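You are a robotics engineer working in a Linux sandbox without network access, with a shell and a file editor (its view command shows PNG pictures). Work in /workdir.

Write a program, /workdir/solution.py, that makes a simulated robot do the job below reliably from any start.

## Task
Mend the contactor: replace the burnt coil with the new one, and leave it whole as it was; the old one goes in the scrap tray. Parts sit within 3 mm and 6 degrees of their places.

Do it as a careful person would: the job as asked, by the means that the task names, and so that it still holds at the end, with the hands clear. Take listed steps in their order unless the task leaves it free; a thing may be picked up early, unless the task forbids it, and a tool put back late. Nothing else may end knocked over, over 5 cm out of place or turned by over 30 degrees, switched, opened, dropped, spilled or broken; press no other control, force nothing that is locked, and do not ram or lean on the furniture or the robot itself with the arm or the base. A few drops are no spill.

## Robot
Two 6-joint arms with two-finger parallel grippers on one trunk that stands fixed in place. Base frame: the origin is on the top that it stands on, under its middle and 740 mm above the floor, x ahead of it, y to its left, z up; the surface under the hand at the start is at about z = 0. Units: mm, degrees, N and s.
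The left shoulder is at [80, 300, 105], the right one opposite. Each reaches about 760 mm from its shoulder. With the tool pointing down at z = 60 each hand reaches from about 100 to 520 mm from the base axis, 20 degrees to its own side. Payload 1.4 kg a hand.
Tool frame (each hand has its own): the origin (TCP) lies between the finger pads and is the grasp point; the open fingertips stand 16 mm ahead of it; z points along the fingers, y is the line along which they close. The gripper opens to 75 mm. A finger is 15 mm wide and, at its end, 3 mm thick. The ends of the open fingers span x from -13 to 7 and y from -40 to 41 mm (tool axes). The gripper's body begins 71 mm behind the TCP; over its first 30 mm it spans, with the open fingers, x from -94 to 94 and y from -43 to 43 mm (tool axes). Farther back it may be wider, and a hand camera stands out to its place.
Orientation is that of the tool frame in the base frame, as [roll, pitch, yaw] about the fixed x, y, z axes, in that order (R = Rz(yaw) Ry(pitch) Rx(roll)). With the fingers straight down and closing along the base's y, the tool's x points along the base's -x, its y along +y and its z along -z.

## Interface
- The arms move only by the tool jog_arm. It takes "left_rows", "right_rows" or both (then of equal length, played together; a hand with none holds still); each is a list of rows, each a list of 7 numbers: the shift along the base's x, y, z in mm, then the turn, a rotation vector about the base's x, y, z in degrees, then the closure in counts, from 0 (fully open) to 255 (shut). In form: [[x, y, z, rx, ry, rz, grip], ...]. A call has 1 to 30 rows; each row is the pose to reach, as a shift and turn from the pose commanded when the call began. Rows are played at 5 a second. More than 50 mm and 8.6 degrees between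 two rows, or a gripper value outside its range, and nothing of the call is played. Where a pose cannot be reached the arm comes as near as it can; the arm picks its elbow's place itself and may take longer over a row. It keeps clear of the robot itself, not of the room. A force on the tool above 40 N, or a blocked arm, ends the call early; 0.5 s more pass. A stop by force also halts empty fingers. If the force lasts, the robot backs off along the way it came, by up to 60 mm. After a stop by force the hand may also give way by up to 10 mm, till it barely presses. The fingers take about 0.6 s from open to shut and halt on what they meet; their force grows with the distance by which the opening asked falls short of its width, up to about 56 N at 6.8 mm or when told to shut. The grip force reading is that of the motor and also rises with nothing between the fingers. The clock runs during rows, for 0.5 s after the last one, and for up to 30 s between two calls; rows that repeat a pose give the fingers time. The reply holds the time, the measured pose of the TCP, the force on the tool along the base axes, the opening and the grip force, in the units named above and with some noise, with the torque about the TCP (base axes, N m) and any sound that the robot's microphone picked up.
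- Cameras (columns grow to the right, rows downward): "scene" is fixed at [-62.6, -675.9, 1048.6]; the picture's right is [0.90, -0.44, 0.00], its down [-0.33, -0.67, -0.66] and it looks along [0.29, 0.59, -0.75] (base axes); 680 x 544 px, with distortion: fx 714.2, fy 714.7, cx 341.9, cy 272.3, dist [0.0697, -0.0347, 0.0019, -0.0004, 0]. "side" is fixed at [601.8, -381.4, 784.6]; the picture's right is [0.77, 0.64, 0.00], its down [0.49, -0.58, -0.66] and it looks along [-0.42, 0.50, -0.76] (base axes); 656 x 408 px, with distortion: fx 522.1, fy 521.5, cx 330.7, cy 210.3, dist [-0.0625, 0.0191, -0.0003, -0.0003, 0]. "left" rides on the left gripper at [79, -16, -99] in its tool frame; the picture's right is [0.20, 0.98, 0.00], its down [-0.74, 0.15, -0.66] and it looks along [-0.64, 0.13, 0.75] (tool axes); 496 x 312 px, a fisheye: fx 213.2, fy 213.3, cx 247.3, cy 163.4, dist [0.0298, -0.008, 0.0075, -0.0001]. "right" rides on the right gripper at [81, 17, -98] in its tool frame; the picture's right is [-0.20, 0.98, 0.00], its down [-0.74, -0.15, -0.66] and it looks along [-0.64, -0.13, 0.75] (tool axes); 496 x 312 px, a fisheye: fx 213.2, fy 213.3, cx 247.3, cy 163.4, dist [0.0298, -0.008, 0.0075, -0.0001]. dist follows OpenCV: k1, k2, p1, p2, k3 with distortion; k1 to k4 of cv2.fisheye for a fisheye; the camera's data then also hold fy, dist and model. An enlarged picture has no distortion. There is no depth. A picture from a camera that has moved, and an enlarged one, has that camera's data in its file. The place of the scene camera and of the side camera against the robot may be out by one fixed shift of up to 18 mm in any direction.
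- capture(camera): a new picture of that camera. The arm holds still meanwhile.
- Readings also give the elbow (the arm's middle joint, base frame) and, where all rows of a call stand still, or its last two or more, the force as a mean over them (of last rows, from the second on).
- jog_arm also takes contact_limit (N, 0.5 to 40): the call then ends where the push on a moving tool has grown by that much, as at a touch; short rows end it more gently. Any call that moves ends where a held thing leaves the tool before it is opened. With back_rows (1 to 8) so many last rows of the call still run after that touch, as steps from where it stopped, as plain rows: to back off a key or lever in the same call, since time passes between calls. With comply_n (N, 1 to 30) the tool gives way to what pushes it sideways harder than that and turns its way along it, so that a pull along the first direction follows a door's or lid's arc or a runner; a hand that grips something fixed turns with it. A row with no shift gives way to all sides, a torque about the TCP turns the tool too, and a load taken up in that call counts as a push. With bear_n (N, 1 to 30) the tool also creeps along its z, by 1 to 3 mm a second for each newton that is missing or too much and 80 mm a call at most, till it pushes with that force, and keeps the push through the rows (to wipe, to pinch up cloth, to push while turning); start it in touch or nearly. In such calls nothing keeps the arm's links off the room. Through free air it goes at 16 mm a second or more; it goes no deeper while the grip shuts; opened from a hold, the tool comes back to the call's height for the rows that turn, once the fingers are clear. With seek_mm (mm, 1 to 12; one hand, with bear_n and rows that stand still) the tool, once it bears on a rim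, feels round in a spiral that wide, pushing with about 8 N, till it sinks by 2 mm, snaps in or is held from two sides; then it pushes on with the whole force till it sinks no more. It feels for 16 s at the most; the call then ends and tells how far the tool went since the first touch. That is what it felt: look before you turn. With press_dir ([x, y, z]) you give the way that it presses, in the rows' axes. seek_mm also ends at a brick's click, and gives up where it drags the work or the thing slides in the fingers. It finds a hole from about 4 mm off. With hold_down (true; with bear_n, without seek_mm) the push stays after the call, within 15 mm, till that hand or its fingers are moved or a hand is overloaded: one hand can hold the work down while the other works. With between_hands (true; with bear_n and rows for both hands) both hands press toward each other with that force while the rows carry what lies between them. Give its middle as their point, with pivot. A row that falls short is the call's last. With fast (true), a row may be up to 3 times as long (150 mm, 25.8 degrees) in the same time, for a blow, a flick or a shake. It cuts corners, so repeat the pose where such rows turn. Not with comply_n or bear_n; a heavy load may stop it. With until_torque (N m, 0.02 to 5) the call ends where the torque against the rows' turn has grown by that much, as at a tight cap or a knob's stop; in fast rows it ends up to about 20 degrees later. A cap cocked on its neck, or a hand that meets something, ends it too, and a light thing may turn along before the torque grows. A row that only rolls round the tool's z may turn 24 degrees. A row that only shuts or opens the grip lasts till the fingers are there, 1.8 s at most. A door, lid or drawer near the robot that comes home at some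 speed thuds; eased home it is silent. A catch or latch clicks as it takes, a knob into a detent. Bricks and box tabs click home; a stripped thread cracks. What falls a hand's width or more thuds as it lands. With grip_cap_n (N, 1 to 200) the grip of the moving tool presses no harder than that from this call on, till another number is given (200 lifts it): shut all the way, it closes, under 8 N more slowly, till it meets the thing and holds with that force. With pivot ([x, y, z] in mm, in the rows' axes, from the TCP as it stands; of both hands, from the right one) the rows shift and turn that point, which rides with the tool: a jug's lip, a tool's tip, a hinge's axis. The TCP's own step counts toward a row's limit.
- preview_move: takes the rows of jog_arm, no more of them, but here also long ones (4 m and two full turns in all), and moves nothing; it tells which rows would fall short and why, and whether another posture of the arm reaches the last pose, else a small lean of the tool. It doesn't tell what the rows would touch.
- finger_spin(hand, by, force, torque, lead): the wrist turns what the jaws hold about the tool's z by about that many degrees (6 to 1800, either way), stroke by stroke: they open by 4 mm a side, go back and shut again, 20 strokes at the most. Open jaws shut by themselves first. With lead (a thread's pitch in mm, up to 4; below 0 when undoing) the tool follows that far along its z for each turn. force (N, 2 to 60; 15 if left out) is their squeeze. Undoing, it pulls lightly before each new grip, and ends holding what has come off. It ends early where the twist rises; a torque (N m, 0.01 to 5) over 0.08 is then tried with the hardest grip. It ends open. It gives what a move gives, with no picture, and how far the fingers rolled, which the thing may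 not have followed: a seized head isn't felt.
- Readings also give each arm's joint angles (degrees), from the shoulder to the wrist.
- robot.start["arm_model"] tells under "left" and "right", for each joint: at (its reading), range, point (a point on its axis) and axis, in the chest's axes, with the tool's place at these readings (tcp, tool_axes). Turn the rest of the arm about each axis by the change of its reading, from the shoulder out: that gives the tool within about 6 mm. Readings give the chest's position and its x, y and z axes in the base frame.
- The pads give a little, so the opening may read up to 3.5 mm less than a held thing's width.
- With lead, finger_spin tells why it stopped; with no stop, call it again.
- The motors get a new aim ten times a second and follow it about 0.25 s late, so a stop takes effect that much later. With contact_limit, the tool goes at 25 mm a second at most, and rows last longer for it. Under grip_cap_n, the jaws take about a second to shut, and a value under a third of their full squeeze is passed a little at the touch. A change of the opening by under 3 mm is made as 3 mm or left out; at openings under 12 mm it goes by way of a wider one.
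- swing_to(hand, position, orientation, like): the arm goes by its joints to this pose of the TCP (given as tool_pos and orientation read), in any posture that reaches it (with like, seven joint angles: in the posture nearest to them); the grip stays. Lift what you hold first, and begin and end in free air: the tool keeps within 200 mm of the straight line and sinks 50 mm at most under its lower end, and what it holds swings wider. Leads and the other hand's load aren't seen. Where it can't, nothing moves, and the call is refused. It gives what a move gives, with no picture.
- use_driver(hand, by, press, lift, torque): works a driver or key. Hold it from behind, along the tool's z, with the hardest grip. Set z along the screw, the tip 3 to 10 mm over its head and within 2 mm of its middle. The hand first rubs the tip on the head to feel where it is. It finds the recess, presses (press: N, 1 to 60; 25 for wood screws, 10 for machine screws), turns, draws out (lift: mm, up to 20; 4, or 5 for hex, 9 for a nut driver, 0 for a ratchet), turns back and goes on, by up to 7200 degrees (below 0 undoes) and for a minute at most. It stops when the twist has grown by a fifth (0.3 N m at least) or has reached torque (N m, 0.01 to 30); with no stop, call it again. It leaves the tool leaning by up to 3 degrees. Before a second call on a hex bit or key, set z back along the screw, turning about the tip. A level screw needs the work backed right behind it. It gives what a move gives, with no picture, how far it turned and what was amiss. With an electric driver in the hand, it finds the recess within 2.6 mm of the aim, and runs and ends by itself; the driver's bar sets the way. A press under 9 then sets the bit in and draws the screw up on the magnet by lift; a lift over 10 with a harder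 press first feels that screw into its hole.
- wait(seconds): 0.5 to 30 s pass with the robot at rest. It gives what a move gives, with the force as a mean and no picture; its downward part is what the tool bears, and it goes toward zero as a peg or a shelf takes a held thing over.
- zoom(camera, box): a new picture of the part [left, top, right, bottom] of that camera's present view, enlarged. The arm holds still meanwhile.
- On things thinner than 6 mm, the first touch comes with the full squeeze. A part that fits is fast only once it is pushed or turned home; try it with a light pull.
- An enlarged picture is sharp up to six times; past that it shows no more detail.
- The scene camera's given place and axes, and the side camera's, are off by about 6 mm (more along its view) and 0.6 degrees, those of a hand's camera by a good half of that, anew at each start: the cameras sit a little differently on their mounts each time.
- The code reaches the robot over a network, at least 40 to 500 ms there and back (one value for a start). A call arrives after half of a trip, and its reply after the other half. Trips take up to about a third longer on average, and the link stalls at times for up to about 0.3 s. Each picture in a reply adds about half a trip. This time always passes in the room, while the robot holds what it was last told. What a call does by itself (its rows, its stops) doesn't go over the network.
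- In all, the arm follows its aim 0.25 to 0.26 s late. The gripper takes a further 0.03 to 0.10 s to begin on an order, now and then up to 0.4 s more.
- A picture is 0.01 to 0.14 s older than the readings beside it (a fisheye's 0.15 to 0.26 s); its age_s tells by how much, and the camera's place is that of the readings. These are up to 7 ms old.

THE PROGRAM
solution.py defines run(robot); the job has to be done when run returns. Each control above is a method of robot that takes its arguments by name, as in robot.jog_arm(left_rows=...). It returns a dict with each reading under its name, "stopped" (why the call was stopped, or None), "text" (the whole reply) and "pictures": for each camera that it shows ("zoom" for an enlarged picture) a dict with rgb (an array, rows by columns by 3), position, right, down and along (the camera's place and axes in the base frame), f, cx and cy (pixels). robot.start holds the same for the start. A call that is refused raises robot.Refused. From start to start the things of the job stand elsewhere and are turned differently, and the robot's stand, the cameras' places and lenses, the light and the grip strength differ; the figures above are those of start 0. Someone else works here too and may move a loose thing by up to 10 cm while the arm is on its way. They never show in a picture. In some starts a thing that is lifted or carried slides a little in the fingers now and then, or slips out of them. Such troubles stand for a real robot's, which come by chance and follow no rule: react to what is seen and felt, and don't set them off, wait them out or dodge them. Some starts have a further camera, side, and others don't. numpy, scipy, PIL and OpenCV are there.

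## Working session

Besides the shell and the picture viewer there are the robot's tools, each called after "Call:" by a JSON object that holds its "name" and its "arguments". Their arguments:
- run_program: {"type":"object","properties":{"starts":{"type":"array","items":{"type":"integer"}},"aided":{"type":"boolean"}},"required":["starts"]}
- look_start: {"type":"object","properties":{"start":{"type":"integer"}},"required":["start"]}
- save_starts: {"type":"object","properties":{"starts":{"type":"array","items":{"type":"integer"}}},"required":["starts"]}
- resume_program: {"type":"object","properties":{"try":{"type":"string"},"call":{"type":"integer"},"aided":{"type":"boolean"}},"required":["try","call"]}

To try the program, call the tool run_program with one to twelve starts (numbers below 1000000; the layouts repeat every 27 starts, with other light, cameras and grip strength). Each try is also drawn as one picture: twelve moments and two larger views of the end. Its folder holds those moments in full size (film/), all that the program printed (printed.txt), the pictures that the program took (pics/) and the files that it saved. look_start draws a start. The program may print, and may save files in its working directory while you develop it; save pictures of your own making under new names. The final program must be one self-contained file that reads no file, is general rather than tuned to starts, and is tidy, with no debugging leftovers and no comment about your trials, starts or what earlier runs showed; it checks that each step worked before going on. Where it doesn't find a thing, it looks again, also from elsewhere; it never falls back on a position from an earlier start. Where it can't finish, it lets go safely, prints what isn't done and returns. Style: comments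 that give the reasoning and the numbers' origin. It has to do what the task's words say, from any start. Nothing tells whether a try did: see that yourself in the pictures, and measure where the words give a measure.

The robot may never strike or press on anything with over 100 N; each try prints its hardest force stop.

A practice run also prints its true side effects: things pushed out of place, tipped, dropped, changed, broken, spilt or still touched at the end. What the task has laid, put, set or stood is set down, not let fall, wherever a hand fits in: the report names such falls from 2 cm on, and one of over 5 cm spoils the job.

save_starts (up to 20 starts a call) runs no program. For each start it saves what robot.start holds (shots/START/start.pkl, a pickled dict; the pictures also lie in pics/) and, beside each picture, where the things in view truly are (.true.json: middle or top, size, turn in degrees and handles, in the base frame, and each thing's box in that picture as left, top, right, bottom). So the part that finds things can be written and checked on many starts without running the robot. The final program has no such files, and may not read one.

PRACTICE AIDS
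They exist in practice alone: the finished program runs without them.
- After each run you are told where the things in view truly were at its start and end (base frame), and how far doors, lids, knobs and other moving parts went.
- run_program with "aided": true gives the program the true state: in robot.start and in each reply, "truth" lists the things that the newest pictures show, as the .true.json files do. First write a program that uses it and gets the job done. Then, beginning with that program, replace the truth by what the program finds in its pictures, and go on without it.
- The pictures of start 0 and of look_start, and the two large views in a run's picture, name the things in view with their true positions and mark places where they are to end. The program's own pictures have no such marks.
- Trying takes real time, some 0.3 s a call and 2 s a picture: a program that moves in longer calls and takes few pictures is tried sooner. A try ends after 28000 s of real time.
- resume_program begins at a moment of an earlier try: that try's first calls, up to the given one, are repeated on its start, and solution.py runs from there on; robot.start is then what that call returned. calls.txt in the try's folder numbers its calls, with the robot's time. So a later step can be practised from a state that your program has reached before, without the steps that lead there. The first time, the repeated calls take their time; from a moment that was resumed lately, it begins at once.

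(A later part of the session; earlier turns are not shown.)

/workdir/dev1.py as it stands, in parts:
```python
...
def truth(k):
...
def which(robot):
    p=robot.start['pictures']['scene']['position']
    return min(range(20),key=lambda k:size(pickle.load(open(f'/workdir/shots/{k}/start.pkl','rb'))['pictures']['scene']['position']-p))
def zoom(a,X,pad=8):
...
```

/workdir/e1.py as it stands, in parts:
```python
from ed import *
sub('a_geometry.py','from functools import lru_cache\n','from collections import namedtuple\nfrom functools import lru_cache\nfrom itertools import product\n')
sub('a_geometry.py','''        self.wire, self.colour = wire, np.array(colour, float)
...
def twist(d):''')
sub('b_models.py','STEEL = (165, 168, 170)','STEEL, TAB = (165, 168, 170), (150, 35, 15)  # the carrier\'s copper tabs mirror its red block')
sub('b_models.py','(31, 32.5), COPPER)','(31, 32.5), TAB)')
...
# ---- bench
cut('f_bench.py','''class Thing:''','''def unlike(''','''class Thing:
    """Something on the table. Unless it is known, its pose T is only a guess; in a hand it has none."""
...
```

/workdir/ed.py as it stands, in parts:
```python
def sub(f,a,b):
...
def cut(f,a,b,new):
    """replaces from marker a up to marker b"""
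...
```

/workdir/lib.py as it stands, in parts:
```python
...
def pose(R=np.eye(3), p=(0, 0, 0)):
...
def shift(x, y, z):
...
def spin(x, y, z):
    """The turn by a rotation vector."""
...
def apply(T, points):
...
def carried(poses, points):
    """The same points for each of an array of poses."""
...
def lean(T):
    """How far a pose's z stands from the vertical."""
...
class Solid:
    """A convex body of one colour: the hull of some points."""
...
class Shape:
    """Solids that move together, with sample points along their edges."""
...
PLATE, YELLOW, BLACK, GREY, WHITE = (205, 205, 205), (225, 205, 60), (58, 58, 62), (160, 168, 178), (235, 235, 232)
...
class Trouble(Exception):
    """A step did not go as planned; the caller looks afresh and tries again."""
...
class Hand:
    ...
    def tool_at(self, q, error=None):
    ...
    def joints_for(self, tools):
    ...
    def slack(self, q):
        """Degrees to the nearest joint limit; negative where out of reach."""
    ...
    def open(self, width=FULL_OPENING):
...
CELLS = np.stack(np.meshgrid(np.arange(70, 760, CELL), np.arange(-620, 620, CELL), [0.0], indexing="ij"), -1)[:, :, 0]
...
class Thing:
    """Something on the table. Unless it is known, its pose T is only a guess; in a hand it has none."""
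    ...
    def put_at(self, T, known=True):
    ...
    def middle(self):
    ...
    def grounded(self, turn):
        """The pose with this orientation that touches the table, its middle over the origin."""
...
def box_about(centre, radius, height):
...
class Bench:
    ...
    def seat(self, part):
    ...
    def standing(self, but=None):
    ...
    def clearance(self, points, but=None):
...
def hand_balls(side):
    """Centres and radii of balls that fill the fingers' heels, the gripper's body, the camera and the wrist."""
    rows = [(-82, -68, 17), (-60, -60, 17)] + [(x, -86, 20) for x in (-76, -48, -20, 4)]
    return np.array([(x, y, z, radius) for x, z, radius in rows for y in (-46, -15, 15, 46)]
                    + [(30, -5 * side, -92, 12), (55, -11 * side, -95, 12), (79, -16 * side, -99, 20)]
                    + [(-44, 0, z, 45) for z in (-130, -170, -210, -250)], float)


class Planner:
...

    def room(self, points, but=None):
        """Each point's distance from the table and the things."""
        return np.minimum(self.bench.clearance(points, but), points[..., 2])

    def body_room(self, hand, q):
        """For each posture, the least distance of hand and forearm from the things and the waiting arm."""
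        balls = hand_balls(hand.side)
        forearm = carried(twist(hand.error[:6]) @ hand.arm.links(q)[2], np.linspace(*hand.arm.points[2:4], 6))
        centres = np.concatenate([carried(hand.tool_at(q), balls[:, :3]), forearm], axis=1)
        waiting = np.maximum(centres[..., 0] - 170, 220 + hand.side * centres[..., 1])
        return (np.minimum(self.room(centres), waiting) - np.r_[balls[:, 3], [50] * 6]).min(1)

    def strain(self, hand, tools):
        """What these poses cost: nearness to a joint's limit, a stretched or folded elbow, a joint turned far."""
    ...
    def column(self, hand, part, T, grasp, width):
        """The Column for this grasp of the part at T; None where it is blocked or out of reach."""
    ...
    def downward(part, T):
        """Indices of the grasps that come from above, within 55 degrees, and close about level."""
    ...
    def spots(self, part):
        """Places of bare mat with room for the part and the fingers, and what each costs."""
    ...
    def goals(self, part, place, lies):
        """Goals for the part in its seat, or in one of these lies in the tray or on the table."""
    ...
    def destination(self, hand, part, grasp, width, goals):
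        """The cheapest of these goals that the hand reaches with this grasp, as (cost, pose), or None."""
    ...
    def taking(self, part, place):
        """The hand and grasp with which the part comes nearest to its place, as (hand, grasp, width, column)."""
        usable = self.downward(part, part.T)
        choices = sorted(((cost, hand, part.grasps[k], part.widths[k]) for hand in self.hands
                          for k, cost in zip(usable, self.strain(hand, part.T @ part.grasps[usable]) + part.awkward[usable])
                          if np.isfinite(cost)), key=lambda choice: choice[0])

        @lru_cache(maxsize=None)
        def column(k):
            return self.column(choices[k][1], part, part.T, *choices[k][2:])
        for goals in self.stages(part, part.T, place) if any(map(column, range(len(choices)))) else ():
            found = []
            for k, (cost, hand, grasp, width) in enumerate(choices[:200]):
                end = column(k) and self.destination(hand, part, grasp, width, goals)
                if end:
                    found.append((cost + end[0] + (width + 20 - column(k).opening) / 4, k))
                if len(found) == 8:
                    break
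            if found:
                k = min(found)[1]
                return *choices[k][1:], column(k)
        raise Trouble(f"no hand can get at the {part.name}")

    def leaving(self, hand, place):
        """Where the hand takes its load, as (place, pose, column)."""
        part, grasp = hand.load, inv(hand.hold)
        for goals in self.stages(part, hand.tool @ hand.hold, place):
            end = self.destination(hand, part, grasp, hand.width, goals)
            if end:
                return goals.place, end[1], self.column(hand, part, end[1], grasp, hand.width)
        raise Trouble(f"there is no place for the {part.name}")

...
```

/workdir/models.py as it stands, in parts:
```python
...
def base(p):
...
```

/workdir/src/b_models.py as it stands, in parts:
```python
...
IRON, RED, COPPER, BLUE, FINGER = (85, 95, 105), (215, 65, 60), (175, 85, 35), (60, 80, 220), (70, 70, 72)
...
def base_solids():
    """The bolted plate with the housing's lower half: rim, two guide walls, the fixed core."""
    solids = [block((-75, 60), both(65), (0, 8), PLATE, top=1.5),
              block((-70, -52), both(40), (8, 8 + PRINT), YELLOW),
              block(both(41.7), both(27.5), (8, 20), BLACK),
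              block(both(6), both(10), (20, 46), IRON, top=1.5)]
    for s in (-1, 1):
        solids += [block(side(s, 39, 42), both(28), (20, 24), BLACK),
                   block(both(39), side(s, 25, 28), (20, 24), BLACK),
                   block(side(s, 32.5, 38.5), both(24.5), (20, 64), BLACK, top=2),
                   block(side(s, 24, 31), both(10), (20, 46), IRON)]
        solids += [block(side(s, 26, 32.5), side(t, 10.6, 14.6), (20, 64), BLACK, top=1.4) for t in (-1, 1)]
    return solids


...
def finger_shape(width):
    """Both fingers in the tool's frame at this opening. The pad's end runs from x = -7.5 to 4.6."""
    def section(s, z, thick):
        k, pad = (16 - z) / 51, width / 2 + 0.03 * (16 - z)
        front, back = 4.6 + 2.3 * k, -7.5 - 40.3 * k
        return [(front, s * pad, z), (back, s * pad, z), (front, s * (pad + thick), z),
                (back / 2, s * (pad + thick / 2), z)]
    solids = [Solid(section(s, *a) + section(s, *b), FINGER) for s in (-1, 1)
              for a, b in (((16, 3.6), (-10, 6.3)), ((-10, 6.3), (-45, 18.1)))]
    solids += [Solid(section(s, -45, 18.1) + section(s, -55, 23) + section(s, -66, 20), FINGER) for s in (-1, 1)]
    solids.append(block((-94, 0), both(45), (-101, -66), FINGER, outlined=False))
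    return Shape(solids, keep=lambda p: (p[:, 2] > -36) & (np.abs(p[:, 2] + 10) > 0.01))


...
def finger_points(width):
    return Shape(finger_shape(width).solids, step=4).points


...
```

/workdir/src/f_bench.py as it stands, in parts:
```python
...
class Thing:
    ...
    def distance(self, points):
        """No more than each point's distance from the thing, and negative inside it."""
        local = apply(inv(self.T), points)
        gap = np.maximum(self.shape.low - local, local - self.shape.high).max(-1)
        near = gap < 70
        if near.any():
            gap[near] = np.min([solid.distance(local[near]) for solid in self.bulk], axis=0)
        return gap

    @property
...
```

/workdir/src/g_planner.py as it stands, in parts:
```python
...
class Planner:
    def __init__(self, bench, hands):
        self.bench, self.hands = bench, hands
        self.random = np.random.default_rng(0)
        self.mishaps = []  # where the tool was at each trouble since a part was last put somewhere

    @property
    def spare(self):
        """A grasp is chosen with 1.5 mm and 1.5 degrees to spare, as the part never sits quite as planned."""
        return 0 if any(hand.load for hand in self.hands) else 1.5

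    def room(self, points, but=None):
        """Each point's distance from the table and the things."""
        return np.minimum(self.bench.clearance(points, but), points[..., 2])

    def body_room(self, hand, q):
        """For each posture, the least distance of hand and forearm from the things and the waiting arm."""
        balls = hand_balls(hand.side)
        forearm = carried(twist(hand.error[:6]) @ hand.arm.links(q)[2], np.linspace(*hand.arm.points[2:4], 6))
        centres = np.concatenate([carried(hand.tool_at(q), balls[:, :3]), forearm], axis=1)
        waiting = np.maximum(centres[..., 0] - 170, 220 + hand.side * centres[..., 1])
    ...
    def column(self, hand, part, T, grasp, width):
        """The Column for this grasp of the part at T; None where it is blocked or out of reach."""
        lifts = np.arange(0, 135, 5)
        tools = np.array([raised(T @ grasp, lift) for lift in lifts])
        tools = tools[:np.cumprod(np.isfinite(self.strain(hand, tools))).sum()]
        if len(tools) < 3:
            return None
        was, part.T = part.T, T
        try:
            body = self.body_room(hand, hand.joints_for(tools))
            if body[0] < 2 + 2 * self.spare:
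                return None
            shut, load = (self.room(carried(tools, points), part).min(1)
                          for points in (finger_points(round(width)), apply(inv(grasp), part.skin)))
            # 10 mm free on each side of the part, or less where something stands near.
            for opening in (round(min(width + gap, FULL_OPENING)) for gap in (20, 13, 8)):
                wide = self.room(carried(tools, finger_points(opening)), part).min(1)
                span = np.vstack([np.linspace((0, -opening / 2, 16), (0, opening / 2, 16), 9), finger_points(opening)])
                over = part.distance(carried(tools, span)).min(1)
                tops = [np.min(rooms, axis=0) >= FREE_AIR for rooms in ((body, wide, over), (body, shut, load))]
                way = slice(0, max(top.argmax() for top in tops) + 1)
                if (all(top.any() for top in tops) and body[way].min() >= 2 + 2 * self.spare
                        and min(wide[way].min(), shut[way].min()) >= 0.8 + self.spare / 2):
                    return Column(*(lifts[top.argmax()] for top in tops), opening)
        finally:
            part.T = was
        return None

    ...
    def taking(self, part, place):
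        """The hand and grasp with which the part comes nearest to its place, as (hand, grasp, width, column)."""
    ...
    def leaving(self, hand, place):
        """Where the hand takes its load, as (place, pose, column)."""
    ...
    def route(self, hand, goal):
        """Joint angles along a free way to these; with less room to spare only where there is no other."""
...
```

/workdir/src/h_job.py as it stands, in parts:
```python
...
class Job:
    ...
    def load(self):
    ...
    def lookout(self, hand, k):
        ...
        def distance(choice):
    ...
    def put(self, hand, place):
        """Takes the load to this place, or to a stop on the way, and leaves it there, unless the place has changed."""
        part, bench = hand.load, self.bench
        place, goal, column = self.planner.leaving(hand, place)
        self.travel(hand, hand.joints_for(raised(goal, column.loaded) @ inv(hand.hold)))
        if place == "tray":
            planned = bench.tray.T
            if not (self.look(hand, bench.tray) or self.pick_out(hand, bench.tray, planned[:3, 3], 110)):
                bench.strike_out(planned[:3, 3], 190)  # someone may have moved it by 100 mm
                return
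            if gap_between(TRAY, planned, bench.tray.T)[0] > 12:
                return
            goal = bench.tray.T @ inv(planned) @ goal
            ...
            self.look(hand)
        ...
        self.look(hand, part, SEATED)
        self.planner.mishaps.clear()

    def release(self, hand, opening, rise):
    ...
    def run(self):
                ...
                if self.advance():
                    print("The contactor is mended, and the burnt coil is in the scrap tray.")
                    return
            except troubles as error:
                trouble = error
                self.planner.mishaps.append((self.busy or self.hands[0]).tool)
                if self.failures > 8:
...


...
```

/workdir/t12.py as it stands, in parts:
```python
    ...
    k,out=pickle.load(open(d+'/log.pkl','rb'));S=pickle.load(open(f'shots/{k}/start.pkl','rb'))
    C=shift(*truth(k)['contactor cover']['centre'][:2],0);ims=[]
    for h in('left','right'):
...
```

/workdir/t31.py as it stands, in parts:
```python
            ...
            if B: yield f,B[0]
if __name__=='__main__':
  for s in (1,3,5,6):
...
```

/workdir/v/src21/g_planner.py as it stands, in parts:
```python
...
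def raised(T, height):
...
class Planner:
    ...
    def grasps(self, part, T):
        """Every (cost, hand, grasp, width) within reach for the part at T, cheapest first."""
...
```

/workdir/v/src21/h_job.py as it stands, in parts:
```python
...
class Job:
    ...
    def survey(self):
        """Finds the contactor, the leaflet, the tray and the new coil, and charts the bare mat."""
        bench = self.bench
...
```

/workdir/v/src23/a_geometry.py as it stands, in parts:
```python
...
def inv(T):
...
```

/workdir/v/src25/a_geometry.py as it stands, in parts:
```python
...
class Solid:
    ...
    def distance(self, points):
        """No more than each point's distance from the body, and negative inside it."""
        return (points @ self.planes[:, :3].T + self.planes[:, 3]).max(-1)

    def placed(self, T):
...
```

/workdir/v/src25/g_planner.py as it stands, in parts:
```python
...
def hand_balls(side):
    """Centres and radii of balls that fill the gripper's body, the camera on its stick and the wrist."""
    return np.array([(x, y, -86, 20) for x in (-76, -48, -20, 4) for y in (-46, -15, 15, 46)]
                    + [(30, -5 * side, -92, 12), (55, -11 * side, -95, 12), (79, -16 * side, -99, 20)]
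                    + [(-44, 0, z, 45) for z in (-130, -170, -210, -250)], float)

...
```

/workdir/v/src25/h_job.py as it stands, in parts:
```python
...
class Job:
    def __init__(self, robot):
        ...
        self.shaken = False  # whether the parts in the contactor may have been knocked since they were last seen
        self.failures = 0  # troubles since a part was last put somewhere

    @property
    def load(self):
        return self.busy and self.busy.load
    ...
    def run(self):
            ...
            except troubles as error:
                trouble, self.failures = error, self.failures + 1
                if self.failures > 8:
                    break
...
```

```bash
cd /workdir && python3 - <<'E'
from ed import *
sub('g_planner.py','''since a part was last put somewhere''','''since a part last got to its place''')
sub('h_job.py','''
    @property
    def failures(self):
        return len(self.planner.mishaps)

    @property
''','''        self.failures = 0  # troubles since a part was last put somewhere

    @property
''')
sub('h_job.py','''        self.planner.mishaps.clear()
''','''        self.failures = 0
        if place != "table":
            self.planner.mishaps.clear()
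''')
sub('h_job.py','''                trouble = error
''','''                trouble, self.failures = error, self.failures + 1
''')
E
python3 build.py
cat > ph.py <<'E'
"""offline planner harness"""
from dev2 import *
import dev1,types
class RB:
    class Refused(Exception): pass
def setup(k):
    rb=RB();rb.start=pickle.load(open(f'shots/{k}/start.pkl','rb'));j=Job(rb);b=j.bench;t=dev1.truth(k)
    def T(n,off): c=t[n]['centre'];return shift(c[0],c[1],0)@spin(0,0,t[n]['yaw']+off)
    b.base.put_at(T('contactor cover',90));b.tray.put_at(T('scrap tray',0));b.new.put_at(T('new coil',90));b.leaflet.put_at(T('leaflet',90))
    for p in (b.old,b.spring,b.carrier,b.cover): p.put_at(b.seat(p))
    for n,v in t.items():
        if n not in('contactor cover','scrap tray','new coil','leaflet'):
            b.clutter.append(Thing('something',Shape([Solid(box_about(v['centre'],max(v['size'][:2])*.6+10,55),GREY,False)]),np.eye(4)))
    b.bare=(np.abs(CELLS[...,1])<590)&(np.min([x.distance(CELLS+(0,0,2)) for x in b.standing() if x is not b.new],axis=0)>3)
    for h in j.hands: h.q=j.lookout(h,-1);h.width=12
    return j
def go(j,h,q):
    if j.busy is not h and j.busy: go(j,j.busy,j.lookout(j.busy,-1))
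    j.busy=h;r=j.planner.route(h,q);h.q=q;return h.tool_at(r)[:,2,3].max()
def step(j,part,place,out):
    """one take and put; returns where it went"""
    p=j.planner;h,g,w,c=p.taking(part,place);T=part.T
    go(j,h,h.joints_for(raised(T@g,c.empty)));h.q=h.joints_for(raised(T@g,c.loaded));h.width=w;h.load=part;h.hold=inv(g);part.put_at(None,False)
    try:
        pl,goal,c2=p.leaving(h,place)
        top=go(j,h,h.joints_for(raised(goal,c2.loaded)@g))
    finally: h.load=None
    h.width=c2.opening;h.q=h.joints_for(raised(goal@g,c2.empty))
    rest=max(part.rests,key=lambda r:r[2,:3]@goal[2,:3])
    n=rest[2,:3];turn=Rotation.align_vectors([(0,0,1)],[goal[:3,:3]@n])[0].as_matrix()
    if pl!='seat':
        m=apply(goal,part.shape.middle);goal=shift(m[0],m[1],3*(pl=='tray'))@part.grounded(pose(turn)@goal)
    part.put_at(goal)
    pitch=np.degrees(np.arcsin((T@g)[2,0]*-1))
    out.append(f"{part.name.split()[0][:3]}:{h.name[0]}{pitch:.0f}>{pl[:2]}"+(f"({goal[0,3]:.0f},{goal[1,3]:.0f})" if pl=='table' else '')+(f"L{lean(goal):.0f}" if lean(goal)>5 else ''))
    return pl
def bring(j,part,place,out):
    for _ in range(6):
        if step(j,part,place,out)==place and (lean(part.T)<5 or place=='tray'): return
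    raise Trouble('loop')
def seq(b): return [(b.cover,'table'),(b.carrier,'table'),(b.spring,'table'),(b.old,'tray'),(b.new,'seat'),(b.spring,'seat'),(b.carrier,'seat'),(b.cover,'seat')]
if __name__=='__main__':
    for k in map(int,sys.argv[1:]):
        t0=time.time();j=setup(k);out=[]
        try:
            for part,place in seq(j.bench): bring(j,part,place,out)
        except Trouble as e: out.append('!!'+str(e))
        print(k,j.bench.base.T[:2,3].round(),' '.join(out),f'{time.time()-t0:.0f}s',flush=True)
E
(python3 ph.py 0 1 2 3 4 5 6 7 8 9 > v/p1.txt 2>&1 & python3 ph.py 10 11 12 13 14 15 16 17 18 19 > v/p2.txt 2>&1; wait); cat v/p1.txt v/p2.txt
```

```text
Still running in the background as job /tmp/bash_jobs.1000/7dd7b67567b7 (pid 6885).
```

```bash
cd /workdir; cat v/p1.txt v/p2.txt; ps aux | grep ph.py | head
```

```text
0 [300.  80.] cov:l10>ta(334,340) car:l15>ta(334,484) spr:l15>ta(142,-20) bur:l20>tr new:l0>se spr:l15>se car:l15>se cov:l10>se 49s
1 [250. -20.] cov:r25>ta(214,148) car:l10>ta(358,244) spr:r15>ta(310,100) bur:r0>tr new:r20>se spr:r20>se car:l10>se cov:r25>se 69s
2 [350.  80.] cov:l15>ta(358,292) car:l15>ta(358,436) spr:l15>ta(334,-44) bur:l30>tr new:l20>se spr:l15>se car:l15>se cov:l15>se 42s
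3 [300. -20.] cov:l20>ta(334,124) car:r10>ta(334,-164) spr:r15>ta(190,124) bur:r20>ta(406,-356) bur:r-20>tr new:l0>se spr:r15>se car:r10>se cov:l20>se 85s
4 [300. -70.] cov:r20>ta(334,-500) car:r0>ta(310,-284) spr:r15>ta(334,52) bur:r20>tr new:r20>se spr:r15>se car:r0>se cov:r20>se 45s
5 [350.  30.] cov:l20>ta(382,244) car:l15>ta(382,388) spr:l15>ta(166,-68) bur:l35>tr new:r20>se spr:l15>se car:l15>se cov:l20>se 65s
6 [350. -20.] cov:r20>ta(334,-188) car:r15>ta(166,76) spr:l15>ta(382,244) bur:r20>tr new:l20>se spr:l15>se car:r15>se cov:r20>se 76s
7 [350.  30.] cov:l15>ta(358,292) car:l15>ta(166,-68) spr:l15>ta(382,436) bur:r20>tr new:r30>se spr:l15>se car:l15>se cov:l15>se 52s
8 [250.  30.] cov:l10>ta(286,460) car:r5>ta(286,-116) spr:l15>ta(166,-116) bur:r5>tr new:l0>se spr:l15>se car:r5>se cov:l10>se 66s
9 [250. -20.] cov:r15>ta(286,-500) car:l5>ta(286,148) spr:r15>ta(214,100) bur:r0>tr new:l-40>ta(310,340) new:l0>se spr:r15>se car:l5>se cov:r15>se 76s
10 [350. 130.] cov:l10>ta(334,340) car:l15>ta(358,484) spr:l15>ta(382,4) bur:l20>tr new:r35>se spr:l15>se car:l15>se cov:l10>se 63s
11 [300. -20.] cov:l20>ta(334,124) car:r5>ta(286,-164) spr:r15>ta(190,124) bur:r10>tr new:r30>se spr:r15>se car:r5>se cov:l20>se 51s
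12 [300. -20.] cov:r15>ta(334,-164) car:l10>ta(334,244) spr:r15>ta(214,124) bur:r20>ta(406,-356) bur:r-20>tr new:r20>se spr:r15>se car:l10>se cov:r15>se 77s
13 [350.  80.] cov:l20>ta(382,292) car:l15>ta(382,460) spr:l15>ta(166,-20) bur:l25>tr new:l20>ta(382,-44) new:r25>se spr:l15>se car:l15>se cov:l20>se 87s
14 [350.  30.] cov:l20>ta(382,340) car:l15>ta(166,-68) spr:l15>ta(406,172) bur:l35>tr new:l5>se spr:l15>se car:l15>se cov:l20>se 51s
15 [350. -70.] cov:r20>ta(382,-404) car:r30>ta(358,124) spr:r15>ta(142,28) bur:r0>tr new:r20>se spr:r15>se car:r30>se cov:r20>se 51s
16 [350. -20.] cov:r20>ta(358,-188) car:r15>ta(166,76) spr:r15>ta(262,100) bur:r20>tr new:l15>se spr:r15>se car:r15>se cov:r20>se 64s
17 [350. -20.] cov:r20>ta(166,76) car:r15>ta(382,-476) spr:r15>ta(358,-140) bur:r0>tr new:l20>se spr:r15>se car:r15>se cov:r20>se 56s
18 [350. -20.] cov:l25>ta(382,244) car:r15>ta(166,76) spr:r15>ta(382,-140) bur:r5>tr new:l20>se spr:r15>se car:r15>se cov:l25>se 68s
19 [300.  80.] cov:l15>ta(334,436) car:l0>ta(310,268) spr:l15>ta(166,-92) bur:l20>tr !!no hand can get at the new coil 27s
agent     6920  0.0  0.0   4320  2640 ?        S    02:15   0:00 grep ph.py
```

```bash
cd /workdir && cat >> ph.py <<'E'
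def why(j,part,PL,every=10):
  b=j.bench;p=j.planner
  for h in j.hands:
    for k in p.downward(part,part.T):
        g=part.grasps[k];T=part.T@g;s=p.strain(h,T[None])[0];q=h.joints_for(T[None])
        pitch=round(np.degrees(np.arcsin(-T[2,0])))
        if h.slack(q)[0]>-6 and pitch%every==0:
            c=p.column(h,part,part.T,g,part.widths[k])
            e=c and p.destination(h,part,g,part.widths[k],p.goals(part,PL,part.rests[:1]))
            print(h.name[0],part.widths[k],pitch,q[0].round(),f'slack {h.slack(q)[0]:.0f} s {s:.1f} {part.awkward[k]:.1f} body {p.body_room(h,q)[0]:.0f}',c and tuple(map(int,c)),e and round(e[0],1))
E
python3 - <<'E'
from ph import *
for k in range(20):
    t=dev1.truth(k);print(k,*[f"{n.split()[0][:3]}{v['centre'][0]:.0f},{v['centre'][1]:.0f}/{v['yaw']:.0f}" for n,v in t.items()])
j=setup(19);b=j.bench
for p in (b.old,b.spring,b.carrier,b.cover): p.put_at(None,False)
why(j,b.new,'seat',5)
E
```

```text
0 new371,173/78 con300,80/-90 scr285,-127/-109 lea567,107/-88 gre150,-380/9
1 new133,-31/52 con250,-20/-90 scr269,-176/-88 lea485,-103/-88 gre100,-480/9
2 new449,88/144 con350,80/-90 scr263,-184/-90 gre200,-380/9 lea603,7/-90
3 new272,251/92 con300,-20/-90 scr250,-314/-107 lea551,82/-88 gre150,-480/9
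4 new250,79/-160 con300,-70/-90 scr468,-320/-100 lea504,12/-99 gre150,-530/9
5 new454,-113/166 con350,30/-90 scr273,-230/-124 gre200,-430/9 lea620,111/-92
6 new397,81/137 con350,-20/-90 scr464,-309/-48 gre200,-480/9 lea622,51/-89
7 new330,143/-21 con350,30/-90 scr377,-206/-105 gre200,-430/9 lea598,86/-94
8 new215,145/87 con250,30/-90 scr346,-267/-77 lea486,91/-86 gre100,-430/9
9 new206,229/37 con250,-20/-90 scr304,-253/-83 lea516,13/-87 gre100,-480/9
10 new200,164/39 con350,130/-90 gre200,-330/9 scr312,-106/-123 lea598,149/-84
11 new270,220/146 con300,-20/-90 scr358,-297/-118 lea563,49/-95 gre150,-480/9
12 new324,111/159 con300,-20/-90 scr243,-325/-105 lea541,-9/-92 gre150,-480/9
13 new437,80/6 con350,80/-90 scr298,-142/-67 gre200,-380/9 lea615,168/-91
14 new324,183/-94 con350,30/-90 scr279,-242/-80 lea584,129/-104 gre200,-430/9
15 new273,35/122 con350,-70/-90 scr317,-212/-88 lea589,-162/-86 gre200,-530/9
16 new357,138/-105 con350,-20/-90 scr464,-321/-126 lea540,108/-85 gre200,-480/9
17 new322,100/112 con350,-20/-90 scr311,-299/-69 lea532,43/-93 gre200,-480/9
18 new369,79/-155 con350,-20/-90 scr312,-243/-56 lea606,-134/-92 gre200,-480/9
19 new221,170/-17 con300,80/-90 scr339,-93/-74 gre150,-380/9 lea526,46/-91
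l 46 10 [ 36. -10. 136.  57.  99. 110.] slack -5 s inf 1.0 body 30 None None
l 46 15 [ 40.  -8. 134.  60. 104. 114.] slack -3 s inf 0.5 body 27 None None
l 46 20 [ 44.  -5. 132.  62. 108. 119.] slack -1 s inf 0.0 body 20 None None
l 46 25 [ 48.  -2. 130.  65. 111. 123.] slack -5 s inf 0.5 body 15 None None
l 46 -55 [ 69.  38. 110.  80. 121. -25.] slack 8 s 3.1 7.5 body -19 None None
l 46 -50 [ 68.  34. 112.  77. 119. -28.] slack 11 s 2.3 7.0 body -18 None None
l 46 -45 [ 67.  30. 115.  73. 117. -31.] slack 15 s 2.2 6.5 body -8 None None
l 46 -40 [ 66.  25. 117.  70. 115. -34.] slack 14 s 2.4 6.0 body 1 None None
l 46 -35 [ 64.  21. 119.  67. 113. -37.] slack 12 s 2.7 5.5 body 0 None None
l 46 -30 [ 63.  17. 121.  65. 110. -40.] slack 10 s 3.0 5.0 body 3 None None
l 46 -25 [ 61.  12. 123.  62. 108. -43.] slack 8 s 4.0 4.5 body 3 None None
l 46 -20 [ 59.   8. 126.  60. 105. -46.] slack 5 s 4.9 4.0 body 1 None None
l 46 -15 [ 57.   5. 128.  58. 101. -49.] slack 3 s 5.7 3.5 body 0 None None
l 46 -10 [ 54.   1. 130.  56.  98. -52.] slack 1 s inf 3.0 body 3 None None
l 46 -5 [ 52.  -3. 131.  54.  94. -55.] slack -0 s inf 2.5 body 6 None None
l 46 0 [ 48.  -6. 133.  52.  90. -59.] slack -2 s inf 2.0 body 9 None None
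l 46 5 [ 45.  -8. 135.  51.  86. -62.] slack -4 s inf 1.5 body 11 None None
l 46 10 [ 41. -11. 136.  50.  81. -65.] slack -5 s inf 1.0 body 13 None None
l 38 -50 [29. 45. 93. 91. 80.  8.] slack -3 s inf 7.0 body -18 None None
l 38 -45 [30. 41. 97. 87. 81.  9.] slack 1 s inf 6.5 body -20 None None
l 38 -40 [ 30.  36. 100.  83.  82.  10.] slack 5 s 1.8 6.0 body -13 None None
l 38 -35 [ 30.  32. 103.  79.  82.  11.] slack 9 s 0.5 5.5 body -12 None None
l 38 -30 [ 31.  27. 107.  75.  83.  12.] slack 13 s 0.1 5.0 body -12 None None
l 38 -25 [ 31.  22. 110.  71.  84.  13.] slack 17 s 0.1 4.5 body -8 None None
l 38 -20 [ 32.  18. 114.  67.  85.  14.] slack 17 s 0.1 4.0 body -8 None None
l 38 -15 [ 33.  13. 118.  64.  86.  15.] slack 13 s 0.6 3.5 body -6 None None
l 38 -10 [ 34.   8. 122.  60.  87.  16.] slack 9 s 1.6 3.0 body -5 None None
l 38 -5 [ 34.   4. 125.  56.  89.  17.] slack 6 s 3.6 2.5 body -1 None None
l 38 0 [ 35.  -1. 129.  52.  90.  18.] slack 2 s inf 2.0 body 4 None None
l 38 5 [ 37.  -6. 133.  48.  92.  20.] slack -2 s inf 1.5 body 9 None None
l 38 10 [ 38. -11. 137.  45.  94.  21.] slack -6 s inf 1.0 body 14 None None
r 46 10 [71. 57. 42. 71. 90. -2.] slack 14 s 7.5 1.0 body -5 None None
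r 46 15 [71. 49. 57. 59. 90. -2.] slack 29 s 5.3 0.5 body -1 None None
r 46 20 [71. 43. 68. 49. 89. -2.] slack 39 s 3.7 0.0 body -2 None None
r 46 25 [71. 38. 78. 39. 89. -2.] slack 49 s 2.3 0.5 body -5 None None
r 46 30 [71. 34. 87. 30. 89. -2.] slack 44 s 2.0 1.0 body -1 None None
r 46 35 [71. 30. 94. 21. 89. -2.] slack 37 s 2.0 1.5 body -1 None None
r 46 40 [ 71.  27. 102.  11.  89.  -2.] slack 29 s 2.0 2.0 body 7 None None
r 46 45 [ 71.  25. 108.   2.  88.  -2.] slack 23 s 2.0 2.5 body 4 None None
r 46 50 [ 71.  23. 114.  -7.  88.  -2.] slack 17 s 1.9 3.0 body 1 None None
r 46 55 [ 71.  22. 120. -17.  88.  -1.] slack 11 s 2.9 3.5 body -8 None None
r 38 -35 [ 86.  71.  28.  90. 124. -74.] slack -2 s inf 5.5 body -50 None None
r 38 -30 [ 85.  68.  32.  87. 119. -76.] slack 1 s inf 5.0 body -46 None None
r 38 -25 [ 84.  65.  35.  85. 115. -78.] slack 3 s 14.4 4.5 body -44 None None
r 38 -20 [ 82.  63.  37.  83. 110. -80.] slack 5 s 13.4 4.0 body -43 None None
r 38 -15 [ 81.  61.  38.  82. 105. -82.] slack 6 s 12.7 3.5 body -41 None None
r 38 -10 [ 79.  60.  39.  82. 100. -84.] slack 6 s 12.2 3.0 body -39 None None
r 38 -5 [ 77.  59.  39.  82.  95. -86.] slack 6 s 11.8 2.5 body -33 None None
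r 38 0 [ 76.  59.  40.  82.  90. -87.] slack 6 s 11.7 2.0 body -27 None None
r 38 5 [ 74.  59.  39.  82.  85. -89.] slack 6 s 11.8 1.5 body -21 None None
r 38 10 [ 72.  59.  38.  83.  80. -91.] slack 5 s 12.1 1.0 body -14 None None
r 38 15 [ 70.  59.  37.  84.  75. -93.] slack 4 s 12.6 0.5 body -6 None None
r 38 20 [ 69.  61.  35.  86.  70. -95.] slack 2 s inf 0.0 body 2 None None
r 38 25 [ 67.  62.  33.  88.  65. -97.] slack 0 s inf 0.5 body 3 None None
r 38 30 [ 65.  65.  29.  91.  60. -99.] slack -3 s inf 1.0 body -5 None None
r 38 -20 [60. 69. 26. 90. 71. 76.] slack -2 s inf 4.0 body -8 None None
r 38 -15 [62. 66. 30. 87. 75. 78.] slack 1 s inf 3.5 body -6 None None
r 38 -10 [63. 63. 33. 85. 80. 80.] slack 3 s inf 3.0 body -5 None None
r 38 -5 [65. 61. 35. 84. 85. 82.] slack 4 s 11.4 2.5 body -7 None None
r 38 0 [67. 60. 37. 83. 90. 84.] slack 5 s 11.2 2.0 body -10 None None
r 38 5 [68. 59. 38. 82. 95. 85.] slack 6 s 11.1 1.5 body -12 None None
r 38 10 [ 70.  59.  39.  82. 100.  87.] slack 6 s 11.3 1.0 body -15 None None
r 38 15 [ 72.  59.  39.  82. 105.  89.] slack 6 s 11.7 0.5 body -17 None None
r 38 20 [ 74.  59.  39.  83. 110.  91.] slack 5 s 12.3 0.0 body -19 None None
r 38 25 [ 75.  59.  38.  84. 115.  93.] slack 4 s 13.1 0.5 body -20 None None
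r 38 30 [ 77.  60.  37.  85. 120.  95.] slack 3 s 14.2 1.0 body -22 None None
r 38 35 [ 79.  62.  35.  87. 125.  97.] slack 1 s inf 1.5 body -28 None None
r 38 40 [ 80.  64.  32.  89. 130. 100.] slack -1 s inf 2.0 body -34 None None
r 38 45 [ 82.  67.  28.  93. 134. 102.] slack -5 s inf 2.5 body -40 None None
```

```bash
cd /workdir && python3 - <<'E'
from ph import *
j=setup(19);b=j.bench
for p in (b.old,b.spring,b.carrier,b.cover): p.put_at(None,False)
h=j.hands[1]
for q in ([71,43,68,49,89,-2],[71,34,87,30,89,-2]):
    q=np.array([q],float);balls=hand_balls(h.side);c=carried(h.tool_at(q),balls[:,:3])[0]
    for t in b.standing():
        d=t.distance(c)-balls[:,3];print(t.name,d.min().round(),balls[d.argmin()],c[d.argmin()].round())
    print(j.planner.body_room(h,q))
E
```

```text
base 21.0 [  4. -46. -86.  20.] [253. 120. 105.]
scrap tray 109.0 [ 79.  16. -99.  20.] [172.  66.  92.]
leaflet 128.0 [-82. -46. -68.  17.] [279. 203. 117.]
robot 52.0 [ -44.    0. -250.   45.] [207. 122. 275.]
new coil 54.0 [  4. -46. -86.  20.] [253. 120. 105.]
something 386.0 [ 79.  16. -99.  20.] [172.  66.  92.]
[-2.8]
base 10.0 [  4. -46. -86.  20.] [248. 104.  91.]
scrap tray 98.0 [ 79.  16. -99.  20.] [168.  53.  66.]
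leaflet 134.0 [-82. -46. -68.  17.] [272. 185. 117.]
robot 38.0 [ -44.    0. -250.   45.] [193.  82. 258.]
new coil 51.0 [  4. -15. -86.  20.] [218. 113.  91.]
something 373.0 [ 79.  16. -99.  20.] [168.  53.  66.]
[-2.84]
```

```bash
cd /workdir && python3 - <<'E'
from ed import *
cut('g_planner.py','''    """Centres and radii of balls that fill the fingers' heels''','''                    + [(30, -5''','''    """Centres and radii of balls that fill the gripper's body, the camera on its stick and the wrist."""
    return np.array([(x, y, -77, 10) for x in range(-88, 3, 18) for y in (-38, -13, 13, 38)]
                    + [(x, y, -96, 20) for x in (-76, -44, -12) for y in (-26, 26)]
''')
cut('g_planner.py','''
    @property
    def spare(self):''','''
    def room(self''','''        self.spare = 0  # mm and degrees that the plan at hand keeps in reserve
''')
sub('g_planner.py','''        waiting = np.maximum(centres[..., 0] - 170, 220 + hand.side * centres[..., 1])
''','''        # The waiting arm takes up two corners of the table: one for its foot and elbow, one for its hand.
        waiting = np.min([np.maximum(centres[..., 0] - x, y + hand.side * centres[..., 1])
                          for x, y in ((140, 200), (200, 335))], axis=0)
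''')
sub('g_planner.py','''        """The hand and grasp with which the part comes nearest to its place, as (hand, grasp, width, column)."""
        usable''','''        """The hand and grasp with which the part comes nearest to its place, as (hand, grasp, width, column).

        A part never sits in the fingers quite as planned, so a plan with something to spare comes first.
        """
        for self.spare in (1.5, 0.3):
            grip = self.best_grip(part, place)
            if grip:
                return grip
        raise Trouble(f"no hand can get at the {part.name}")

    def best_grip(self, part, place):
        usable''')
sub('g_planner.py','''                return *choices[k][1:], column(k)
        raise Trouble(f"no hand can get at the {part.name}")
''','''                return *choices[k][1:], column(k)
        return None
''')
sub('g_planner.py','''        part, grasp = hand.load, inv(hand.hold)
''','''        part, grasp, self.spare = hand.load, inv(hand.hold), 0
''')
sub('b_models.py','''    solids += [Solid(section(s, -45, 18.1) + section(s, -55, 23) + section(s, -66, 20), FINGER) for s in (-1, 1)]
''','''    for s in (-1, 1):
        root = section(s, -45, 18.1) + section(s, -55, 23) + section(s, -66, 20)
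        heel = [(-98, s * (width / 2 + y), z) for y in (2, 23) for z in (-52, -66)]
        solids += [Solid(root, FINGER), Solid([p for p in root if p[0] < 0] + heel, FINGER)]
''')
sub('b_models.py','''    return Shape(finger_shape(width).solids, step=4).points
''','''    """Points along the fingers' edges, every 4 mm towards the tips and every 12 mm at the roots."""
    points = Shape(finger_shape(width).solids, step=4).points
    return points[(points[:, 2] > -44) | (np.arange(len(points)) % 3 == 0)]
''')
E
python3 build.py; python3 -c "
from lib import *
print(len(finger_points(50)))"; timeout 500 python3 -m cProfile -s tottime ph.py 19 2>&1 | head -16 | cut -c1-200
```

```text
525
19 [300.  80.] cov:l15>ta(334,436) car:l0>ta(310,268) spr:l15>ta(166,-92) bur:l20>tr new:r25>se spr:l15>se car:l0>se cov:l15>se 45s
         11398374 function calls (11380338 primitive calls) in 45.982 seconds

   Ordered by: internal time

   ncalls  tottime  percall  cumtime  percall filename:lineno(function)
   582318   20.362    0.000   20.362    0.000 {method 'reduce' of 'numpy.ufunc' objects}
   113499    7.074    0.000   33.017    0.000 lib.py:901(distance)
   116987    3.253    0.000    3.275    0.000 lib.py:32(apply)
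   146668    2.146    0.000    8.079    0.000 lib.py:101(distance)
    17927    1.127    0.000    2.943    0.000 lib.py:556(links)
   114177    0.801    0.000    0.801    0.000 lib.py:536(rotations)
     4158    0.798    0.000    0.810    0.000 core.py:3521(__setmask__)
     2079    0.710    0.000    2.929    0.001 _validation.py:12(validate_graph)
   116694    0.674    0.000    1.381    0.000 _linalg.py:557(inv)
   117374    0.469    0.000    0.831    0.000 _shape_base_impl.py:1211(tile)
```

```bash
cd /workdir && python3 - <<'E'
from ed import *
sub('a_geometry.py','''        return (points @ self.planes[:, :3].T + self.planes[:, 3]).max(-1)
''','''        return (self.planes[:, :3] @ points.T + self.planes[:, 3:]).max(0)
''')
sub('f_bench.py','''        local = apply(inv(self.T), points)
        gap = np.maximum(self.shape.low - local, local - self.shape.high).max(-1)
        near = gap < 70
        if near.any():
            gap[near] = np.min([solid.distance(local[near]) for solid in self.bulk], axis=0)
        return gap
''','''        local = self.T[:3, :3].T @ points.reshape(-1, 3).T - (self.T[:3, 3] @ self.T[:3, :3])[:, None]
        gap = np.maximum(self.shape.low[:, None] - local, local - self.shape.high[:, None]).max(0)
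        near = gap < 70
        if near.any():
            close = local[:, near].T
            gap[near] = np.min([solid.distance(close) for solid in self.bulk], axis=0)
        return gap.reshape(points.shape[:-1])
''')
E
python3 build.py; timeout 500 python3 -m cProfile -s tottime ph.py 19 2>&1 | head -13 | cut -c1-200
```

```text
19 [300.  80.] cov:l15>ta(334,436) car:l0>ta(310,268) spr:l15>ta(166,-92) bur:l20>tr new:r25>se spr:l15>se car:l0>se cov:l15>se 17s
         8901396 function calls (8883360 primitive calls) in 17.043 seconds

   Ordered by: internal time

   ncalls  tottime  percall  cumtime  percall filename:lineno(function)
   113499    3.174    0.000    5.695    0.000 lib.py:901(distance)
   582318    1.642    0.000    1.642    0.000 {method 'reduce' of 'numpy.ufunc' objects}
   146668    1.353    0.000    1.832    0.000 lib.py:101(distance)
    17927    1.060    0.000    2.748    0.000 lib.py:556(links)
     4158    0.788    0.000    0.799    0.000 core.py:3521(__setmask__)
   114177    0.771    0.000    0.771    0.000 lib.py:536(rotations)
     2079    0.671    0.000    2.772    0.001 _validation.py:12(validate_graph)
```

```bash
cd /workdir && cat > ph2.py <<'E'
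"""random cases: python3 ph2.py mode seed0 n ; mode coil | fall"""
from ph import *
def case(mode,seed):
    R=np.random.default_rng(seed);j=setup(int(R.integers(20)));b=j.bench;out=[]
    if mode=='coil': part,place=b.new,'seat'
    else: part,place=[(b.cover,'seat'),(b.carrier,'seat'),(b.spring,'seat'),(b.new,'seat'),(b.old,'tray')][seed%5]
    # the parts above it stand aside
    for p in b.parts[::-1]:
        if p is part: break
        if p is b.new: continue
        pts,c=j.planner.spots(p);ok=(pts[:,0]>200)&(pts[:,0]<400)&(np.abs(pts[:,1])<500);p.put_at(shift(*pts[ok][c[ok].argmin()]))
    if part is not b.old:
        b.old.put_at(raised(b.tray.T,3))
        if part is not b.new: b.new.put_at(b.seat(b.new))
    for _ in range(1000):
        lie=part.rests[0] if mode=='coil' else part.rests[R.integers(1,len(part.rests))]
        a=R.uniform(0,2*np.pi);r=R.uniform(80,260);xy=b.base.T[:2,3]+r*np.array([np.cos(a),np.sin(a)])
        part.put_at(shift(*xy,0)@spin(0,0,R.uniform(0,360))@lie)
        if 130<xy[0]<460 and b.clearance(apply(part.T,part.skin),part).min()>(20 if mode=='coil' else 3): break
    return j,part,place
if __name__=='__main__':
  for seed in range(int(sys.argv[2]),int(sys.argv[2])+int(sys.argv[3])):
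    t0=time.time();j,part,place=case(sys.argv[1],seed);b=j.bench;out=[]
    d=f"{seed} base{b.base.T[:2,3].round()} {part.name} {part.middle[:2].round()} lean {lean(part.T):.0f} gap {b.clearance(apply(part.T,part.skin),part).min():.0f}"
    try: bring(j,part,place,out)
    except Trouble as e: out.append('!!'+str(e))
    print(d,' '.join(o.split(':')[-1] for o in out),f'{time.time()-t0:.0f}s',flush=True)
E
export OMP_NUM_THREADS=1 OPENBLAS_NUM_THREADS=1; (timeout 550 python3 ph2.py coil 0 100 > v/p1.txt 2>&1 & timeout 550 python3 ph2.py fall 0 50 > v/p2.txt 2>&1; wait); wc -l v/p1.txt v/p2.txt; grep '!!\|Error' v/p1.txt; grep -c ta v/p1.txt; cut -c1-170 v/p2.txt
```

```text
  100 v/p1.txt
   47 v/p2.txt
  147 total
6 base[250.  30.] new coil [169. 152.] lean 0 gap 27 !!no hand can get at the new coil 1s
92 base[250.  30.] new coil [ 186. -221.] lean 0 gap 49 !!no hand can get at the new coil 0s
10
0 base[350. -20.] cover [ 231. -185.] lean 90 gap 13 r-20>ta(286,172) r40>se 5s
1 base[250. -20.] carrier [351. -52.] lean 90 gap 26 r13>ta(262,-452) r15>se 2s
2 base[350. -20.] spring [ 335. -133.] lean 90 gap 31 r0>ta(206,-122)L90 r-10>ta(310,124) l10>se 20s
3 base[350. -20.] new coil [369. 203.] lean 90 gap 31 l0>ta(190,-116) l20>se 7s
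4 base[350.  30.] burnt coil [149. 124.] lean 90 gap 43 r35>trL90 4s
5 base[350.  80.] cover [412. -81.] lean 136 gap 17 r29>ta(267,228)L90 l-30>ta(382,292) l20>se 45s
6 base[250.  30.] carrier [169. 152.] lean 90 gap 34 l13>ta(238,436) l-20>se 4s
7 base[350. -20.] spring [ 398. -177.] lean 90 gap 42 r15>ta(118,-92) l20>se 16s
8 base[350.  30.] new coil [227. 130.] lean 90 gap 24 r15>ta(301,-104)L90 r-5>ta(382,196) l15>se 16s
9 base[250.  30.] burnt coil [207. 214.] lean 180 gap 15 !!no hand can get at the burnt coil 1s
10 base[350. -70.] cover [410. 151.] lean 136 gap 46 l-51>ta(335,169)L90 r45>ta(262,124) l5>ta(334,124) r35>se 54s
11 base[350.  80.] carrier [162.  81.] lean 90 gap 70 r0>ta(411,-117)L90 l45>ta(214,244) l-30>ta(286,436) l5>se 17s
12 base[300. -20.] spring [408. -57.] lean 90 gap 13 r-5>ta(334,148) l10>se 13s
13 base[350. -20.] new coil [205.  74.] lean 180 gap 17 l-30>ta(325,-127)L90 r-20>ta(334,124) r30>se 51s
14 base[300. -20.] burnt coil [167. 138.] lean 180 gap 15 l-35>ta(322,493)L90 l-30>ta(142,-116) r-20>tr 51s
15 base[350. -20.] cover [ 407. -150.] lean 90 gap 4 r-5>ta(163,-151)L90 l45>ta(262,172) l0>ta(382,172) l25>se 9s
16 base[350. 130.] carrier [208.  73.] lean 90 gap 46 l4>ta(166,28) l15>se 3s
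17 base[350.  30.] spring [446. 183.] lean 90 gap 28 l-5>ta(430,-164) r15>se 5s
18 base[350. -20.] new coil [ 323. -148.] lean 90 gap 28 l45>ta(334,124) l15>se 3s
19 base[300. -20.] burnt coil [416. -78.] lean 90 gap 8 r-5>trL90 2s
20 base[350. -20.] cover [ 295. -171.] lean 90 gap 11 r10>ta(166,76) r20>se 3s
21 base[350. -20.] carrier [ 187. -148.] lean 55 gap 45 l40>ta(142,76) r10>se 5s
22 base[350. -70.] spring [380.  21.] lean 90 gap 10 l5>ta(160,36)L90 l-20>ta(382,52) l20>se 17s
23 base[300.  80.] new coil [370. -13.] lean 90 gap 8 r35>ta(142,-92) l5>se 4s
24 base[350.  30.] burnt coil [198. 133.] lean 90 gap 32 l-30>ta(406,436) l35>tr 3s
25 base[350. 130.] cover [216. 306.] lean 90 gap 53 l-20>ta(357,378)L90 l10>ta(334,340) l20>se 8s
26 base[350. -20.] carrier [359.  72.] lean 90 gap 5 r43>ta(262,-164) r-5>ta(286,-164) l35>se 7s
27 base[300.  80.] spring [260. 174.] lean 90 gap 12 l-10>ta(142,-92) l15>se 3s
28 base[350.  80.] new coil [236. 289.] lean 90 gap 10 !!no hand can get at the new coil 0s
29 base[350. -20.] burnt coil [177. -27.] lean 90 gap 71 l-5>ta(382,-140) r5>tr 5s
30 base[350.  80.] cover [200. 191.] lean 136 gap 30 l-6>ta(318,311)L90 l-5>ta(290,288)L90 l-10>ta(406,-92) l35>se 42s
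31 base[350. 130.] carrier [436. 152.] lean 90 gap 5 !!no hand can get at the carrier 1s
32 base[350. -20.] spring [217. -85.] lean 90 gap 43 l-20>ta(358,124) l15>se 6s
33 base[350. -20.] new coil [401. 145.] lean 90 gap 7 l25>ta(357,139)L90 l-15>ta(334,-140) l30>se 9s
34 base[250. -20.] burnt coil [ 159. -190.] lean 90 gap 30 r-25>trL90 1s
35 base[350.  80.] cover [ 440. -145.] lean 90 gap 15 r10>ta(361,-341)L90 r-5>ta(151,-41)L90 l-30>ta(382,268) l15>ta(358,292) l10>ta(358,292) l10>ta(358,292) !!loop 24s
36 base[350.  30.] carrier [157. 174.] lean 90 gap 18 !!no hand can get at the carrier 0s
37 base[300. -20.] spring [340.  71.] lean 90 gap 9 l-10>ta(214,-140) l20>se 5s
38 base[300. -70.] new coil [300. 140.] lean 90 gap 44 l15>ta(286,100) r20>se 4s
39 base[300.  80.] burnt coil [160. 207.] lean 180 gap 25 !!no hand can get at the burnt coil 0s
40 base[300. -20.] cover [ 213. -254.] lean 136 gap 57 l54>ta(349,238)L90 r45>ta(238,-188) r-5>ta(310,-500) r15>se 40s
41 base[350.  80.] carrier [362. -22.] lean 133 gap 15 r-3>ta(417,-82)L133 l38>ta(417,-82)L133 l38>ta(417,-82)L133 l38>ta(417,-82)L133 l38>ta(417,-82)L133 l38>ta(417,-82)
42 base[250. -20.] spring [ 163. -215.] lean 90 gap 34 !!no hand can get at the spring 1s
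43 base[350. 130.] new coil [209. 208.] lean 90 gap 40 l-35>ta(166,-20) l20>se 3s
44 base[350.  80.] burnt coil [342. 233.] lean 90 gap 16 l10>ta(118,100) r5>tr 5s
45 base[350. -20.] cover [136. -59.] lean 90 gap 42 !!no hand can get at the cover 0s
46 base[350. 130.] carrier [136. 115.] lean 133 gap 54 l-28>ta(101,107)L133 r48>ta(142,28) l5>se 8s
```

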